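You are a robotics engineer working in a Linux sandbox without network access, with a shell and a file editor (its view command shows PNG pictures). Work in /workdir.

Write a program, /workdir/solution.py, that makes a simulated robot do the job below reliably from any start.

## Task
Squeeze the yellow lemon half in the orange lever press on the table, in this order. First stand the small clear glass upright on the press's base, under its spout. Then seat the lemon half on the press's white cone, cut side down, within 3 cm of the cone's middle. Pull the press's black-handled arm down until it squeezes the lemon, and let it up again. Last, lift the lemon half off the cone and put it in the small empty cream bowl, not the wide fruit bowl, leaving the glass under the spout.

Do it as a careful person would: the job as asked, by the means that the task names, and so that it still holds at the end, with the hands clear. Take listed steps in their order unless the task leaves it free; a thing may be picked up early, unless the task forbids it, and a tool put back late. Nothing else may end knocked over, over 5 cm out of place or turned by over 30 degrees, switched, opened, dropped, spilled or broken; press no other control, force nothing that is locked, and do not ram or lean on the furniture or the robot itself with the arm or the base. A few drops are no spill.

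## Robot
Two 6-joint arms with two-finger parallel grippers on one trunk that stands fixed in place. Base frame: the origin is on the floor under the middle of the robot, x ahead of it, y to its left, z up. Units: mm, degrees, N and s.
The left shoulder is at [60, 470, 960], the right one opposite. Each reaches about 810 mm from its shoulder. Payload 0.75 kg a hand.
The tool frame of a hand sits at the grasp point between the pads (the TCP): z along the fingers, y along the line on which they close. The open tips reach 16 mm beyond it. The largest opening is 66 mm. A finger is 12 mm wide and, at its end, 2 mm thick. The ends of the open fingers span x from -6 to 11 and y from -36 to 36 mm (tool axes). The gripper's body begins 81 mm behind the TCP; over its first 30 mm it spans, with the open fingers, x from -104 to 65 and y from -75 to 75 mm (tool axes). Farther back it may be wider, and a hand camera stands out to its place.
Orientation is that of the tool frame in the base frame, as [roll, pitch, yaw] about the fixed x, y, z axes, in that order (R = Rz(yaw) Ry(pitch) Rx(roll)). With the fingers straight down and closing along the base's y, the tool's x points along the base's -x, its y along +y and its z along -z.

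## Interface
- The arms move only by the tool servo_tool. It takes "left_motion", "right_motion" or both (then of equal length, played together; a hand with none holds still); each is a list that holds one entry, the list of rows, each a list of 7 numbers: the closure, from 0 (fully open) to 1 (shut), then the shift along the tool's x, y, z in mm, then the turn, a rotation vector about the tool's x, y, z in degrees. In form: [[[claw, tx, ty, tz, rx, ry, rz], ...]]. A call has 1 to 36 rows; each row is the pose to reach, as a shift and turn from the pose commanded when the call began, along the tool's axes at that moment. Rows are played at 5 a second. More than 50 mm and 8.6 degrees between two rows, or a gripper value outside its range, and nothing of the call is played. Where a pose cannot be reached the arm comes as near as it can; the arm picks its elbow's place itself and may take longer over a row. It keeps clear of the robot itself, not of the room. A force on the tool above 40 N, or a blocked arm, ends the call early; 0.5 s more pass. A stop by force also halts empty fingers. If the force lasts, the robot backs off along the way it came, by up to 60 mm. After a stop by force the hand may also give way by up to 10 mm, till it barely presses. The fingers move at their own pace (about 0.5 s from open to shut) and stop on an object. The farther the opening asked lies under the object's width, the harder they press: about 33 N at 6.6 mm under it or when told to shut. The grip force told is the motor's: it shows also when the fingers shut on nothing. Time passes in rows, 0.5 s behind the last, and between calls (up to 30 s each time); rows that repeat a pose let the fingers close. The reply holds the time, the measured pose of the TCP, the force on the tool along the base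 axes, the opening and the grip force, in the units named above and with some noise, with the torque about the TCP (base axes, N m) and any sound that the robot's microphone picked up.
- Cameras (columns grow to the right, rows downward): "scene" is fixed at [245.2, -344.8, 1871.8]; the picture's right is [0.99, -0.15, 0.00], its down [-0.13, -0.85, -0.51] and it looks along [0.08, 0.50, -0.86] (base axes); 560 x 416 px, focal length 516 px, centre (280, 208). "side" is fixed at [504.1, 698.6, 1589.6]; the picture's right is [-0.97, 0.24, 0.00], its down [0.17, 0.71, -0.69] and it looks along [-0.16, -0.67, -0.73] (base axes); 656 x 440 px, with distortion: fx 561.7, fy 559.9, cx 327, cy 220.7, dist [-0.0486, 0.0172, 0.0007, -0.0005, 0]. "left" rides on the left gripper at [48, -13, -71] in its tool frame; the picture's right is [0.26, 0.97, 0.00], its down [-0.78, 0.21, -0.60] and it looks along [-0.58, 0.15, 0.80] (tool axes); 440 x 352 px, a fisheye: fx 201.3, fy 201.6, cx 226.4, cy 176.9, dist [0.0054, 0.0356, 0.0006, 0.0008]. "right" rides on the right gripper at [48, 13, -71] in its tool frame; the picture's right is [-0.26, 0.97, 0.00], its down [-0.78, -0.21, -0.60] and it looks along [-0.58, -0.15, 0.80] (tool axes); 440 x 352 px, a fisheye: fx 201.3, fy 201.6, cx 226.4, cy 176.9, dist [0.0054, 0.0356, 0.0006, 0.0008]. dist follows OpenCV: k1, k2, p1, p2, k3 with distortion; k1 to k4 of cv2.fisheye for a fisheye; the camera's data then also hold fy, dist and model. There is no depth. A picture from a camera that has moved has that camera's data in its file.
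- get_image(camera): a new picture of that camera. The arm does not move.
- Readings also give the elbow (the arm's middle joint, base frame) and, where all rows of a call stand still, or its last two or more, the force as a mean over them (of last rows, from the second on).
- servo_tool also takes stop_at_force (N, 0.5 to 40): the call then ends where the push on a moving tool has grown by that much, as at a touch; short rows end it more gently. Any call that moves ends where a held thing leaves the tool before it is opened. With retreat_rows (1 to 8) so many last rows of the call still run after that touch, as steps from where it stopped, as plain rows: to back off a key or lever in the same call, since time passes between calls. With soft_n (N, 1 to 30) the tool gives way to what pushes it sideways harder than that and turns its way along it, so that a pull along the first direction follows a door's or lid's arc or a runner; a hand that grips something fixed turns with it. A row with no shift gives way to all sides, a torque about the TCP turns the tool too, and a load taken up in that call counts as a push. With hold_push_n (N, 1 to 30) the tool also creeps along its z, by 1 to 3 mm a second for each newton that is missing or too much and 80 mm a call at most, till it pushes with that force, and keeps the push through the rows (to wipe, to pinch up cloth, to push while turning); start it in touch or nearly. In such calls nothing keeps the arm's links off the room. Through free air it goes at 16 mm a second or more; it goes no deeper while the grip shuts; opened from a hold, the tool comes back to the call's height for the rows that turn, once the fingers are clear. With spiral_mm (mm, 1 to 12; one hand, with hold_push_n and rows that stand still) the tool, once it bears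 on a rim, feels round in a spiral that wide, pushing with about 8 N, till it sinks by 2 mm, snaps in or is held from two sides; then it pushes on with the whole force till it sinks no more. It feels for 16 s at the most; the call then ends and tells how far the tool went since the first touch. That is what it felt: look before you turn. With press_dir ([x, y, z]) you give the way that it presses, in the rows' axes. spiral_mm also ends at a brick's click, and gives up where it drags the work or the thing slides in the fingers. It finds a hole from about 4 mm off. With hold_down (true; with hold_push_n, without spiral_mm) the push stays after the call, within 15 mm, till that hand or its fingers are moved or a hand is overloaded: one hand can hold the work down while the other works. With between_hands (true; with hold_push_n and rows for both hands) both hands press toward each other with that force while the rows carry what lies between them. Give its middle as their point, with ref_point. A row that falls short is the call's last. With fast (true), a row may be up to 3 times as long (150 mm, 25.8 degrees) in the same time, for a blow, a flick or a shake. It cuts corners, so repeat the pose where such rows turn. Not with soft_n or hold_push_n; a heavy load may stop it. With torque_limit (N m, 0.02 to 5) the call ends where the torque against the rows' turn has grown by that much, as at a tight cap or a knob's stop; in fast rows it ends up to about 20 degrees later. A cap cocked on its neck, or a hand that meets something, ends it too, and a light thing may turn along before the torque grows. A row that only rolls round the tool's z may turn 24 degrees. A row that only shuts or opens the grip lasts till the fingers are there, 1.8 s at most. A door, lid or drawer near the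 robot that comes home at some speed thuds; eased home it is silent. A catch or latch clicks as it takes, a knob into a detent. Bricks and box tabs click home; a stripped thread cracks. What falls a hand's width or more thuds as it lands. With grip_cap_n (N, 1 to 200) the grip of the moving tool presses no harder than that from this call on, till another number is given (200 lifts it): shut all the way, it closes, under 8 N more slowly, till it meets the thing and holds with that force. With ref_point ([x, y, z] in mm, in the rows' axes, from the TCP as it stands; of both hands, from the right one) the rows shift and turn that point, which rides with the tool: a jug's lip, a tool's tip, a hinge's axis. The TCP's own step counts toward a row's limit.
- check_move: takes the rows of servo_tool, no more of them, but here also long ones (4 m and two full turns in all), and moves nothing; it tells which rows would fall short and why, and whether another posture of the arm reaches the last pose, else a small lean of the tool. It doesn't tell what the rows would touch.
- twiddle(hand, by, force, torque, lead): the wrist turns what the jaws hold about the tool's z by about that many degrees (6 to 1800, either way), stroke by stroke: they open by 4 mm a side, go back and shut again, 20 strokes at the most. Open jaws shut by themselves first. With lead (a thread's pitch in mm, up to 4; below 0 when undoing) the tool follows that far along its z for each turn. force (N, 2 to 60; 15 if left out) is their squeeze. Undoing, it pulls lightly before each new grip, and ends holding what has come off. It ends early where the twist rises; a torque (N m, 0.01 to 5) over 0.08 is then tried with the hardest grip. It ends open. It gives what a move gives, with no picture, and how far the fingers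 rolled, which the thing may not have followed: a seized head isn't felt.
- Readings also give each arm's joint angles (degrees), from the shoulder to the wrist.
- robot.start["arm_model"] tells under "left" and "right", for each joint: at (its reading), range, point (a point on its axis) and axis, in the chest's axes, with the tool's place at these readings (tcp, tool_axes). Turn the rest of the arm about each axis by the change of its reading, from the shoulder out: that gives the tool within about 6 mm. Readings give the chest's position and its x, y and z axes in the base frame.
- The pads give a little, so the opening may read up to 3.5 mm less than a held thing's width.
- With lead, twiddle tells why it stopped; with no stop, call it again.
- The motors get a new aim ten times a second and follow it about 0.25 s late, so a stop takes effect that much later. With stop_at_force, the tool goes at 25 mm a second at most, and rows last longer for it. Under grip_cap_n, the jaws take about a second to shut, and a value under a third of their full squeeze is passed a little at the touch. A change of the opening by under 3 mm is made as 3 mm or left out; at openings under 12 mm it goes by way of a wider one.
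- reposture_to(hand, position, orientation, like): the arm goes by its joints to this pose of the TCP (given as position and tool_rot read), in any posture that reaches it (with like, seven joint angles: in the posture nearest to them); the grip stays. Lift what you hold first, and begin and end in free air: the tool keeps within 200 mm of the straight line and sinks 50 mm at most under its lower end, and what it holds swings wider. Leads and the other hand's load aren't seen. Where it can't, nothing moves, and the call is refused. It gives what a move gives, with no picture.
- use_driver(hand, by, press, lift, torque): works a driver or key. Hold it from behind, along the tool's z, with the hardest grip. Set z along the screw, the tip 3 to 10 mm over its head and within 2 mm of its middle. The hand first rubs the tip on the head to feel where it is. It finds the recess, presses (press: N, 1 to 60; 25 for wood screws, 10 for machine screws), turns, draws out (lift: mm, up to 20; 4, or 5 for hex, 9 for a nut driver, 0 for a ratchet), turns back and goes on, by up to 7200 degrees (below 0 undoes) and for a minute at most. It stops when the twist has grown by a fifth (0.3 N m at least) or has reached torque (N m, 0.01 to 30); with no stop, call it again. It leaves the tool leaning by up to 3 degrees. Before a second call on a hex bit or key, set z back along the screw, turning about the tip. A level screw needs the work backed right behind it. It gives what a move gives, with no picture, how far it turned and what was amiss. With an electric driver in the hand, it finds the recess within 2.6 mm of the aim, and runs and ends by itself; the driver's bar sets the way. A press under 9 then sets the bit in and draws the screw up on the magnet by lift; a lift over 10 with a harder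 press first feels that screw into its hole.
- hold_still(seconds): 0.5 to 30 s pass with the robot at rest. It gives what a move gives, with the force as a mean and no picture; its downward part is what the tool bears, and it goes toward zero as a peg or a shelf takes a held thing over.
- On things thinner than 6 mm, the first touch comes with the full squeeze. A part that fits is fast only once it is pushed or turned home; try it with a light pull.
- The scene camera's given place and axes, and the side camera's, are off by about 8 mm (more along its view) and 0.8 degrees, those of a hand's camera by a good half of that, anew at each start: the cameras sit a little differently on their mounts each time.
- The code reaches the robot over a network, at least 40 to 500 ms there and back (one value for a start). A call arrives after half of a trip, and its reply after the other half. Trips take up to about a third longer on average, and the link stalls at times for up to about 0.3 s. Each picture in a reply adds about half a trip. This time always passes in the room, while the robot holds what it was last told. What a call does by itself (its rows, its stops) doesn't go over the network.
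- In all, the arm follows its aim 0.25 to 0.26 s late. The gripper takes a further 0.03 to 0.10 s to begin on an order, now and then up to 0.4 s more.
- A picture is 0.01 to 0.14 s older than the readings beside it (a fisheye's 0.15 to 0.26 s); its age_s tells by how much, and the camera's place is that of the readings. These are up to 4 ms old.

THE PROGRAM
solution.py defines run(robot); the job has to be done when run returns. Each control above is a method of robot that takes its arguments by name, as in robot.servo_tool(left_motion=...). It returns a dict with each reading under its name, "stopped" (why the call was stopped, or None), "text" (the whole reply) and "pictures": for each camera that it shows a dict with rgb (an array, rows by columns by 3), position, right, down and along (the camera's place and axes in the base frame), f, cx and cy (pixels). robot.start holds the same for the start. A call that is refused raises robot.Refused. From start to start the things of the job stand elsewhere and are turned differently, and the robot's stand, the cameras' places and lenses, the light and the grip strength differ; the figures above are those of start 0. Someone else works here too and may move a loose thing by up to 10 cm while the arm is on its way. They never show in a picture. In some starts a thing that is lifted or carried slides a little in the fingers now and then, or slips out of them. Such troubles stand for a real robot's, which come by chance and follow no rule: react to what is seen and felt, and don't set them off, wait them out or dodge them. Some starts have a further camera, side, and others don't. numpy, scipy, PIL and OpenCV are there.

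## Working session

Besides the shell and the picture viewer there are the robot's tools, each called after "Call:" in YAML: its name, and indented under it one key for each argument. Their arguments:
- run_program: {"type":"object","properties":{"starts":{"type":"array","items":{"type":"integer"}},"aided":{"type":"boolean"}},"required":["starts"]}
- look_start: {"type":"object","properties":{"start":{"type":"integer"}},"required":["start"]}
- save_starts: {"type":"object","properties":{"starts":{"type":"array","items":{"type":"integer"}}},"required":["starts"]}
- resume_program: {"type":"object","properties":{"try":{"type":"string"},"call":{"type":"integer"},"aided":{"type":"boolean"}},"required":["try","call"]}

Start 0 reads:
clock: 0.0
left_position: [300.4, 470.1, 1158.2]
left_tool_rot: [-179.9, -0.4, 179.9]
left_wrist_force: [-0.2, -0.1, 0.3]
left_ft_torque: [0.01, -0.04, 0.0]
left_grip_width: 65.9
left_grip_force: 0.1
left_joint angles: [-0.1, -19.3, 0.0, 90.8, 0.1, 108.9, -0.2]
left_elbow: [17.1, 470.0, 1262.9]
right_position: [300.4, -470.2, 1158.6]
right_tool_rot: [179.9, -0.4, 179.7]
right_wrist_force: [0.1, -0.7, -0.7]
right_ft_torque: [0.02, -0.02, 0.01]
right_grip_width: 65.9
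right_grip_force: 0.0
right_joint angles: [-0.2, -19.3, 0.0, 90.7, 0.1, 108.9, 0.1]
right_elbow: [17.1, -469.9, 1263.0]
chest position: [0.1, 0.1, 960.0]
chest axes: [[1.0, 0.0, 0.0], [0.0, 1.0, 0.0], [0.0, 0.0, 1.0]]
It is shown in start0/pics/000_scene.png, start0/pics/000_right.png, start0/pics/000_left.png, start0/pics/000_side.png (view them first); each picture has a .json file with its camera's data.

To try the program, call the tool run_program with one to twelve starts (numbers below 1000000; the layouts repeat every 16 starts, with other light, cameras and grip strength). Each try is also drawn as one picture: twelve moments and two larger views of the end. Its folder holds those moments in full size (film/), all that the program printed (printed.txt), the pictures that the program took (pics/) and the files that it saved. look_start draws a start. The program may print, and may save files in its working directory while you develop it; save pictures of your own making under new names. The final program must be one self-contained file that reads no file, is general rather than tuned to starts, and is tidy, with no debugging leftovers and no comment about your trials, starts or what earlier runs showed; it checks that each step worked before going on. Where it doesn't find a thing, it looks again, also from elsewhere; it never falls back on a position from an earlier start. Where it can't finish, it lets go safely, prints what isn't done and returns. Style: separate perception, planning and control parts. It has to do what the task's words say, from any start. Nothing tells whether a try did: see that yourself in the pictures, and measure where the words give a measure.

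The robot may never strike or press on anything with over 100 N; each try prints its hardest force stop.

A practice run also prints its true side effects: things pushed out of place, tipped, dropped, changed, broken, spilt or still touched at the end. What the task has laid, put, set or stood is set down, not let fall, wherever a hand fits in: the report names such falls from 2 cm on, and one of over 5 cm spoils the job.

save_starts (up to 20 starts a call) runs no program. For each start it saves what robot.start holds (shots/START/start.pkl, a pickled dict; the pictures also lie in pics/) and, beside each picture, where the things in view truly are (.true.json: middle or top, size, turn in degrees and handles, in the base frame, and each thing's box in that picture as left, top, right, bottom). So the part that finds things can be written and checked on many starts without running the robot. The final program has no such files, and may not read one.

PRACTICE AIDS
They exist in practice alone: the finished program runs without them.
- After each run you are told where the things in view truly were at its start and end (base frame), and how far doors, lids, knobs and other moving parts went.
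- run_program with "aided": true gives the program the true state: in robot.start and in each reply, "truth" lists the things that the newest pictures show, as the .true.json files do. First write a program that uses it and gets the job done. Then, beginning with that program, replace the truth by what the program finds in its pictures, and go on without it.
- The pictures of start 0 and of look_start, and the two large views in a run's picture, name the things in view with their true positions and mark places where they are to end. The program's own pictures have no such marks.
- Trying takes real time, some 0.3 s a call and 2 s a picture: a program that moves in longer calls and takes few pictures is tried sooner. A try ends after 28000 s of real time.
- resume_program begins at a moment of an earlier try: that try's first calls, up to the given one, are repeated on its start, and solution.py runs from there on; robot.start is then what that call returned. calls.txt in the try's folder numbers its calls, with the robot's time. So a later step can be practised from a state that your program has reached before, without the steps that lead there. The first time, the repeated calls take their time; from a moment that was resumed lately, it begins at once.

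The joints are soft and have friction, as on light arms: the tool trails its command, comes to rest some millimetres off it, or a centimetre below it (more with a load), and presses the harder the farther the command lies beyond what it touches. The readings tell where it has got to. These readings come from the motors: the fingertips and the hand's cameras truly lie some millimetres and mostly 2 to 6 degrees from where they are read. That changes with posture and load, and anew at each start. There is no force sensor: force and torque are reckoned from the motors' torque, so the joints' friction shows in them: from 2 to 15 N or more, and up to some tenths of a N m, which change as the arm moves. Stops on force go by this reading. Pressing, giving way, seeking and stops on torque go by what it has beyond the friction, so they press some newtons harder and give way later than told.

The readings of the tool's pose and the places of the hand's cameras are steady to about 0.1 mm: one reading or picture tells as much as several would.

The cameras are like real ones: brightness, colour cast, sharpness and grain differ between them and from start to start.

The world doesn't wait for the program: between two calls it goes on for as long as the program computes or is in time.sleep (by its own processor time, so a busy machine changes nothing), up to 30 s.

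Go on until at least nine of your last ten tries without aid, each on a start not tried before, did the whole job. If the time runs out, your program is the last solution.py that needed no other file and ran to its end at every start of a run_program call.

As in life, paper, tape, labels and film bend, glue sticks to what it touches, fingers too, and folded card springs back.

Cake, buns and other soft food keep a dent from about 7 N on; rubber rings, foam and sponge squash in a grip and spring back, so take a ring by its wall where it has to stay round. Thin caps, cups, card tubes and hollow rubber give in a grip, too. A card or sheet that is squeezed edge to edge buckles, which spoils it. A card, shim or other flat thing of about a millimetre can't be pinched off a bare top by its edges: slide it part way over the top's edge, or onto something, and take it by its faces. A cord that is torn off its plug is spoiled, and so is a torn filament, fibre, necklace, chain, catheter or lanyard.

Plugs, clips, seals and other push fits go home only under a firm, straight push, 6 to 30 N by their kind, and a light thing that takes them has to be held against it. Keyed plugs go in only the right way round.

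```bash
cd /workdir; ls -laR . | head -60; cat start0/pics/*.json; nproc; free -g; python3 -c "import sys, numpy, scipy, cv2, PIL; print(sys.version, numpy.__version__, scipy.__version__, cv2.__version__, PIL.__version__)"; pip list 2>/dev/null
```

```text
.:
total 16
drwxr-xr-x  4 agent agent 4096 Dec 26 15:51 .
drwxr-xr-x 22 root  root  4096 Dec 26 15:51 ..
drwxr-xr-x  2 agent agent 4096 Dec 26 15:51 pics
drwxr-xr-x  3 agent agent 4096 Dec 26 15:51 start0

./pics:
total 8
drwxr-xr-x 2 agent agent 4096 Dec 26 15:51 .
drwxr-xr-x 4 agent agent 4096 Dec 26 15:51 ..

./start0:
total 12
drwxr-xr-x 3 agent agent 4096 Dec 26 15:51 .
drwxr-xr-x 4 agent agent 4096 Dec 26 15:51 ..
drwxr-xr-x 2 agent agent 4096 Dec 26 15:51 pics

./start0/pics:
total 1204
drwxr-xr-x 2 agent agent   4096 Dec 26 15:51 .
drwxr-xr-x 3 agent agent   4096 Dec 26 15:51 ..
-rw-r--r-- 1 agent agent    272 Jan  1  1970 000_left.json
-rw-r--r-- 1 agent agent 227416 Jan  1  1970 000_left.png
-rw-r--r-- 1 agent agent    272 Jan  1  1970 000_right.json
-rw-r--r-- 1 agent agent 218883 Jan  1  1970 000_right.png
-rw-r--r-- 1 agent agent    193 Jan  1  1970 000_scene.json
-rw-r--r-- 1 agent agent 340403 Jan  1  1970 000_scene.png
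-rw-r--r-- 1 agent agent    274 Jan  1  1970 000_side.json
-rw-r--r-- 1 agent agent 410363 Jan  1  1970 000_side.png
{"position": [252.8, 457.3, 1229.0], "right": [-0.2539, 0.9672, -0.0007], "down": [0.7808, 0.2055, 0.5901], "along": [0.5709, 0.1493, -0.8074], "f": 201.3, "cx": 226.4, "cy": 176.9, "fy": 201.6, "dist": [0.0054, 0.0356, 0.0006, 0.0008], "model": "fisheye", "age_s": 0.167}{"position": [252.7, -457.0, 1228.9], "right": [0.262, 0.965, -0.0012], "down": [0.7788, -0.2108, 0.5908], "along": [0.5699, -0.1557, -0.8068], "f": 201.3, "cx": 226.4, "cy": 176.9, "fy": 201.6, "dist": [0.0054, 0.0356, 0.0006, 0.0008], "model": "fisheye", "age_s": 0.177}{"position": [245.2, -344.8, 1871.8], "right": [0.988, -0.1547, 0.0], "down": [-0.133, -0.8496, -0.5103], "along": [0.0789, 0.5042, -0.86], "f": 515.7, "cx": 280.0, "cy": 208.0, "age_s": 0.099}{"position": [504.1, 698.6, 1589.6], "right": [-0.9714, 0.2376, 0.0], "down": [0.1731, 0.7077, -0.685], "along": [-0.1628, -0.6654, -0.7286], "f": 561.7, "cx": 327.0, "cy": 220.7, "fy": 559.9, "dist": [-0.0486, 0.0172, 0.0007, -0.0005, 0], "model": "radial", "age_s": 0.089}2
               total        used        free      shared  buff/cache   available
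Mem:               3           0           3           0           0           3
Swap:              0           0           0
3.13.15 (main, Aug  5 2026, 12:25:43) [GCC 15.3.0] 2.3.5 1.16.1 4.12.0 12.3.0
```

View /workdir/start0/pics/000_scene.png

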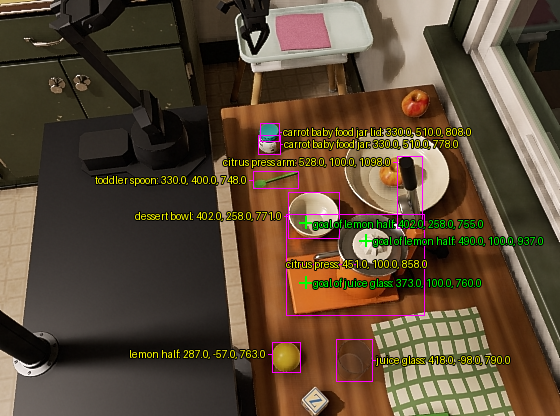

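View /workdir/start0/pics/000_side.png

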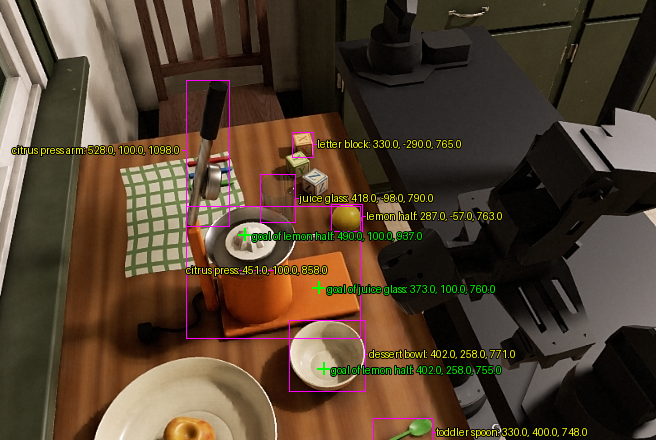

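View /workdir/start0/pics/000_left.png

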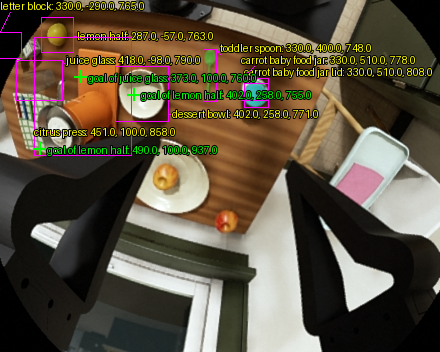

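View /workdir/start0/pics/000_right.png

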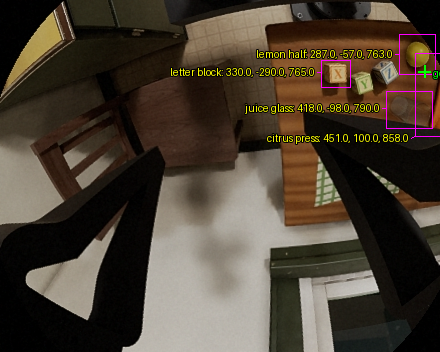

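Call:
save_starts:
  starts: [0,1,2,3,4,5,6,7,8,9,10,11,12,13,14,15]

```text
shots/0: start.pkl, pics/000_scene.true.json, pics/000_right.true.json, pics/000_left.true.json, pics/000_side.true.json
shots/1: start.pkl, pics/000_scene.true.json, pics/000_right.true.json, pics/000_left.true.json, pics/000_side.true.json
shots/2: start.pkl, pics/000_scene.true.json, pics/000_right.true.json, pics/000_left.true.json, pics/000_side.true.json
shots/3: start.pkl, pics/000_scene.true.json, pics/000_right.true.json, pics/000_left.true.json, pics/000_side.true.json
shots/4: start.pkl, pics/000_scene.true.json, pics/000_right.true.json, pics/000_left.true.json, pics/000_side.true.json
shots/5: start.pkl, pics/000_scene.true.json, pics/000_right.true.json, pics/000_left.true.json, pics/000_side.true.json
shots/6: start.pkl, pics/000_scene.true.json, pics/000_right.true.json, pics/000_left.true.json, pics/000_side.true.json
shots/7: start.pkl, pics/000_scene.true.json, pics/000_right.true.json, pics/000_left.true.json, pics/000_side.true.json
shots/8: start.pkl, pics/000_scene.true.json, pics/000_right.true.json, pics/000_left.true.json, pics/000_side.true.json
shots/9: start.pkl, pics/000_scene.true.json, pics/000_right.true.json, pics/000_left.true.json, pics/000_side.true.json
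shots/10: start.pkl, pics/000_scene.true.json, pics/000_right.true.json, pics/000_left.true.json, pics/000_side.true.json
shots/11: start.pkl, pics/000_scene.true.json, pics/000_right.true.json, pics/000_left.true.json, pics/000_side.true.json
shots/12: start.pkl, pics/000_scene.true.json, pics/000_right.true.json, pics/000_left.true.json, pics/000_side.true.json
shots/13: start.pkl, pics/000_scene.true.json, pics/000_right.true.json, pics/000_left.true.json, pics/000_side.true.json
shots/14: start.pkl, pics/000_scene.true.json, pics/000_right.true.json, pics/000_left.true.json, pics/000_side.true.json
shots/15: start.pkl, pics/000_scene.true.json, pics/000_right.true.json, pics/000_left.true.json, pics/000_side.true.json
```

```bash
cd /workdir; ls shots/0 shots/0/pics; cat shots/0/pics/000_scene.true.json; echo; cat shots/0/pics/000_side.true.json; echo; python3 -c "
import pickle
s=pickle.load(open('shots/0/start.pkl','rb'))
for k,v in s.items():
    if k=='pictures':
        for c,p in v.items(): print(c,{a:(b.shape if a=='rgb' else b) for a,b in p.items()})
    else: print(k,':',v)
"
```

```text
shots/0:
pics
start.pkl

shots/0/pics:
000_left.json
000_left.png
000_left.true.json
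000_right.json
000_right.png
000_right.true.json
000_scene.json
000_scene.png
000_scene.true.json
000_side.json
000_side.png
000_side.true.json
{"time_s": 0.0, "things": [{"name": "juice glass", "centre": [418.0, -98.0, 790.0], "size": [68.0, 66.0, 90.0], "yaw": -31.0, "tilt": 0, "foot_top_z": [745.0, 835.0], "box": [336, 339, 372, 381]}, {"name": "juice spout stand", "top": [373.0, 100.0, 760.0], "size": [80.0, 80.0], "yaw": -90.0}, {"name": "lemon half", "centre": [287.0, -57.0, 763.0], "size": [62.0, 62.0, 36.0], "yaw": -178.0, "tilt": 0, "foot_top_z": [745.0, 781.0], "box": [272, 342, 300, 372]}, {"name": "citrus press", "centre": [451.0, 100.0, 858.0], "size": [144.0, 262.0, 226.0], "yaw": -90.0, "tilt": 0, "foot_top_z": [745.0, 971.0], "box": [286, 214, 424, 315]}, {"name": "citrus press arm", "centre": [528.0, 100.0, 1098.0], "handles": [[507.0, 100.0, 1178.0]], "moves": "turns", "axis": [0.0, -1.0, 0.0], "pivot": [572.0, 100.0, 976.0], "now": -0.0, "shut_open": [0.0, 78.0], "box": [397, 156, 422, 228]}, {"name": "dessert bowl", "centre": [402.0, 258.0, 771.0], "size": [120.0, 117.0, 51.0], "yaw": 82.0, "tilt": 0, "foot_top_z": [745.0, 796.0], "box": [288, 192, 339, 238]}, {"name": "carrot baby food jar lid", "centre": [330.0, 510.0, 808.0], "size": [49.0, 49.0, 12.0], "yaw": -90.0, "tilt": 0, "foot_top_z": [802.0, 814.0], "box": [260, 123, 279, 141]}, {"name": "carrot baby food jar", "centre": [330.0, 510.0, 778.0], "size": [58.0, 58.0, 66.0], "yaw": -90.0, "tilt": 0, "foot_top_z": [745.0, 811.0], "box": [258, 135, 280, 154]}, {"name": "toddler spoon", "centre": [330.0, 400.0, 748.0], "size": [25.0, 125.0, 7.0], "yaw": 102.0, "tilt": 0, "foot_top_z": [745.0, 752.0], "box": [253, 171, 298, 188]}, {"name": "letter block", "centre": [330.0, -290.0, 765.0], "size": [40.0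, 40.0, 40.0], "yaw": 90.0, "tilt": 0, "foot_top_z": [745.0, 785.0]}]}
{"time_s": 0.0, "things": [{"name": "juice glass", "centre": [418.0, -98.0, 790.0], "size": [68.0, 66.0, 90.0], "yaw": -31.0, "tilt": 0, "foot_top_z": [745.0, 835.0], "box": [260, 174, 295, 222]}, {"name": "juice spout stand", "top": [373.0, 100.0, 760.0], "size": [80.0, 80.0], "yaw": -90.0}, {"name": "lemon half", "centre": [287.0, -57.0, 763.0], "size": [62.0, 62.0, 36.0], "yaw": -178.0, "tilt": 0, "foot_top_z": [745.0, 781.0], "box": [331, 204, 362, 231]}, {"name": "citrus press", "centre": [451.0, 100.0, 858.0], "size": [144.0, 262.0, 226.0], "yaw": -90.0, "tilt": 0, "foot_top_z": [745.0, 971.0], "box": [186, 206, 360, 338]}, {"name": "citrus press arm", "centre": [528.0, 100.0, 1098.0], "handles": [[507.0, 100.0, 1178.0]], "moves": "turns", "axis": [0.0, -1.0, 0.0], "pivot": [572.0, 100.0, 976.0], "now": -0.0, "shut_open": [0.0, 78.0], "box": [186, 80, 229, 226]}, {"name": "dessert bowl", "centre": [402.0, 258.0, 771.0], "size": [120.0, 117.0, 51.0], "yaw": 82.0, "tilt": 0, "foot_top_z": [745.0, 796.0], "box": [289, 320, 365, 391]}, {"name": "carrot baby food jar lid", "centre": [330.0, 510.0, 808.0], "size": [49.0, 49.0, 12.0], "yaw": -90.0, "tilt": 0, "foot_top_z": [802.0, 814.0]}, {"name": "carrot baby food jar", "centre": [330.0, 510.0, 778.0], "size": [58.0, 58.0, 66.0], "yaw": -90.0, "tilt": 0, "foot_top_z": [745.0, 811.0]}, {"name": "toddler spoon", "centre": [330.0, 400.0, 748.0], "size": [25.0, 125.0, 7.0], "yaw": 102.0, "tilt": 0, "foot_top_z": [745.0, 752.0], "box": [373, 418, 432, 447]}, {"name": "letter block", "centre": [330.0, -290.0, 765.0], "size": [40.0, 40.0, 40.0], "yaw": 90.0, "tilt": 0, "foot_top_z": [745.0, 785.0], "box": [292, 132, 313, 157]}]}
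stopped : None
text : clock: 0.0
left_position: [300.4, 470.1, 1158.2]
left_tool_rot: [-179.9, -0.4, 179.9]
left_wrist_force: [-0.2, -0.1, 0.3]
left_ft_torque: [0.01, -0.04, 0.0]
left_grip_width: 65.9
left_grip_force: 0.1
left_joint angles: [-0.1, -19.3, 0.0, 90.8, 0.1, 108.9, -0.2]
left_elbow: [17.1, 470.0, 1262.9]
right_position: [300.4, -470.2, 1158.6]
right_tool_rot: [179.9, -0.4, 179.7]
right_wrist_force: [0.1, -0.7, -0.7]
right_ft_torque: [0.02, -0.02, 0.01]
right_grip_width: 65.9
right_grip_force: 0.0
right_joint angles: [-0.2, -19.3, 0.0, 90.7, 0.1, 108.9, 0.1]
right_elbow: [17.1, -469.9, 1263.0]
chest position: [0.1, 0.1, 960.0]
chest axes: [[1.0, 0.0, 0.0], [0.0, 1.0, 0.0], [0.0, 0.0, 1.0]]
clock : 0.0
left_position : [300.4, 470.1, 1158.2]
left_tool_rot : [-179.9, -0.4, 179.9]
left_wrist_force : [-0.2, -0.1, 0.3]
left_ft_torque : [0.01, -0.04, 0.0]
left_grip_width : 65.9
left_grip_force : 0.1
left_joint angles : [-0.1, -19.3, 0.0, 90.8, 0.1, 108.9, -0.2]
left_elbow : [17.1, 470.0, 1262.9]
right_position : [300.4, -470.2, 1158.6]
right_tool_rot : [179.9, -0.4, 179.7]
right_wrist_force : [0.1, -0.7, -0.7]
right_ft_torque : [0.02, -0.02, 0.01]
right_grip_width : 65.9
right_grip_force : 0.0
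right_joint angles : [-0.2, -19.3, 0.0, 90.7, 0.1, 108.9, 0.1]
right_elbow : [17.1, -469.9, 1263.0]
chest position : [0.1, 0.1, 960.0]
chest axes : [[1.0, 0.0, 0.0], [0.0, 1.0, 0.0], [0.0, 0.0, 1.0]]
scene {'position': array([ 245.2, -344.8, 1871.8]), 'right': array([ 0.988 , -0.1547,  0.    ]), 'down': array([-0.133 , -0.8496, -0.5103]), 'along': array([ 0.0789,  0.5042, -0.86  ]), 'f': 515.7, 'cx': 280.0, 'cy': 208.0, 'age_s': 0.099, 'rgb': (416, 560, 3)}
right {'position': array([ 252.7, -457. , 1228.9]), 'right': array([ 0.262 ,  0.965 , -0.0012]), 'down': array([ 0.7788, -0.2108,  0.5908]), 'along': array([ 0.5699, -0.1557, -0.8068]), 'f': 201.3, 'cx': 226.4, 'cy': 176.9, 'fy': 201.6, 'dist': array([0.0054, 0.0356, 0.0006, 0.0008]), 'model': 'fisheye', 'age_s': 0.177, 'rgb': (352, 440, 3)}
left {'position': array([ 252.8,  457.3, 1229. ]), 'right': array([-2.539e-01,  9.672e-01, -7.000e-04]), 'down': array([0.7808, 0.2055, 0.5901]), 'along': array([ 0.5709,  0.1493, -0.8074]), 'f': 201.3, 'cx': 226.4, 'cy': 176.9, 'fy': 201.6, 'dist': array([0.0054, 0.0356, 0.0006, 0.0008]), 'model': 'fisheye', 'age_s': 0.167, 'rgb': (352, 440, 3)}
side {'position': array([ 504.1,  698.6, 1589.6]), 'right': array([-0.9714,  0.2376,  0.    ]), 'down': array([ 0.1731,  0.7077, -0.685 ]), 'along': array([-0.1628, -0.6654, -0.7286]), 'f': 561.7, 'cx': 327.0, 'cy': 220.7, 'fy': 559.9, 'dist': array([-0.0486,  0.0172,  0.0007, -0.0005,  0.    ]), 'model': 'radial', 'age_s': 0.089, 'rgb': (440, 656, 3)}
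arm_model : {'left': {'at': [-0.12, -19.26, 0.0, 90.77, 0.09, 108.93, -0.21], 'range': [[-175.0, 175.0], [-104.0, 70.0], [0.0, 0.0], [2.0, 178.0], [-175.0, 175.0], [-105.0, 126.0], [-175.0, 175.0]], 'point': [[60.0, 470.0, -48.0], [60.0, 470.0, 0.0], [60.0, 470.0, 0.0], [17.3, 469.9, 302.9], [207.0, 470.3, 366.3], [301.8, 470.5, 398.0], [301.0, 470.4, 293.2]], 'axis': [[0.0, 0.0, -1.0], [-0.0021, 1.0, 0.0], [0.0, 0.0, 0.0], [-0.0021, 1.0, 0.0], [-0.9484, -0.002, -0.317], [-0.0017, 1.0, -0.0014], [0.0077, 0.0015, 1.0]], 'slides': [False, False, False, False, False, False, False], 'tcp': [300.3, 470.2, 198.2], 'tool_axes': [[-1.0, 0.0012, 0.0069], [0.0012, 1.0, -0.0015], [-0.0069, -0.0015, -1.0]]}, 'right': {'at': [-0.18, -19.26, 0.0, 90.74, 0.13, 108.94, 0.12], 'range': [[-175.0, 175.0], [-104.0, 70.0], [0.0, 0.0], [2.0, 178.0], [-175.0, 175.0], [-105.0, 126.0], [-175.0, 175.0]], 'point': [[60.0, -470.0, -48.1], [60.0, -470.0, 0.0], [60.0, -470.0, 0.0], [17.3, -469.9, 302.9], [206.9, -470.5, 366.4], [301.7, -470.7, 398.1], [301.0, -470.5, 293.4]], 'axis': [[0.0, 0.0, 1.0], [0.0031, 1.0, 0.0], [0.0, 0.0, 0.0], [0.0031, 1.0, 0.0], [0.9482, -0.0029, 0.3176], [0.0023, 1.0, 0.0022], [-0.0073, 0.0022, -1.0]], 'slides': [False, False, False, False, False, False, False], 'tcp': [300.3, -470.3, 198.4], 'tool_axes': [[-1.0, 0.0052, 0.0065], [0.0052, 1.0, 0.0022], [-0.0065, 0.0022, -1.0]]}}
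```

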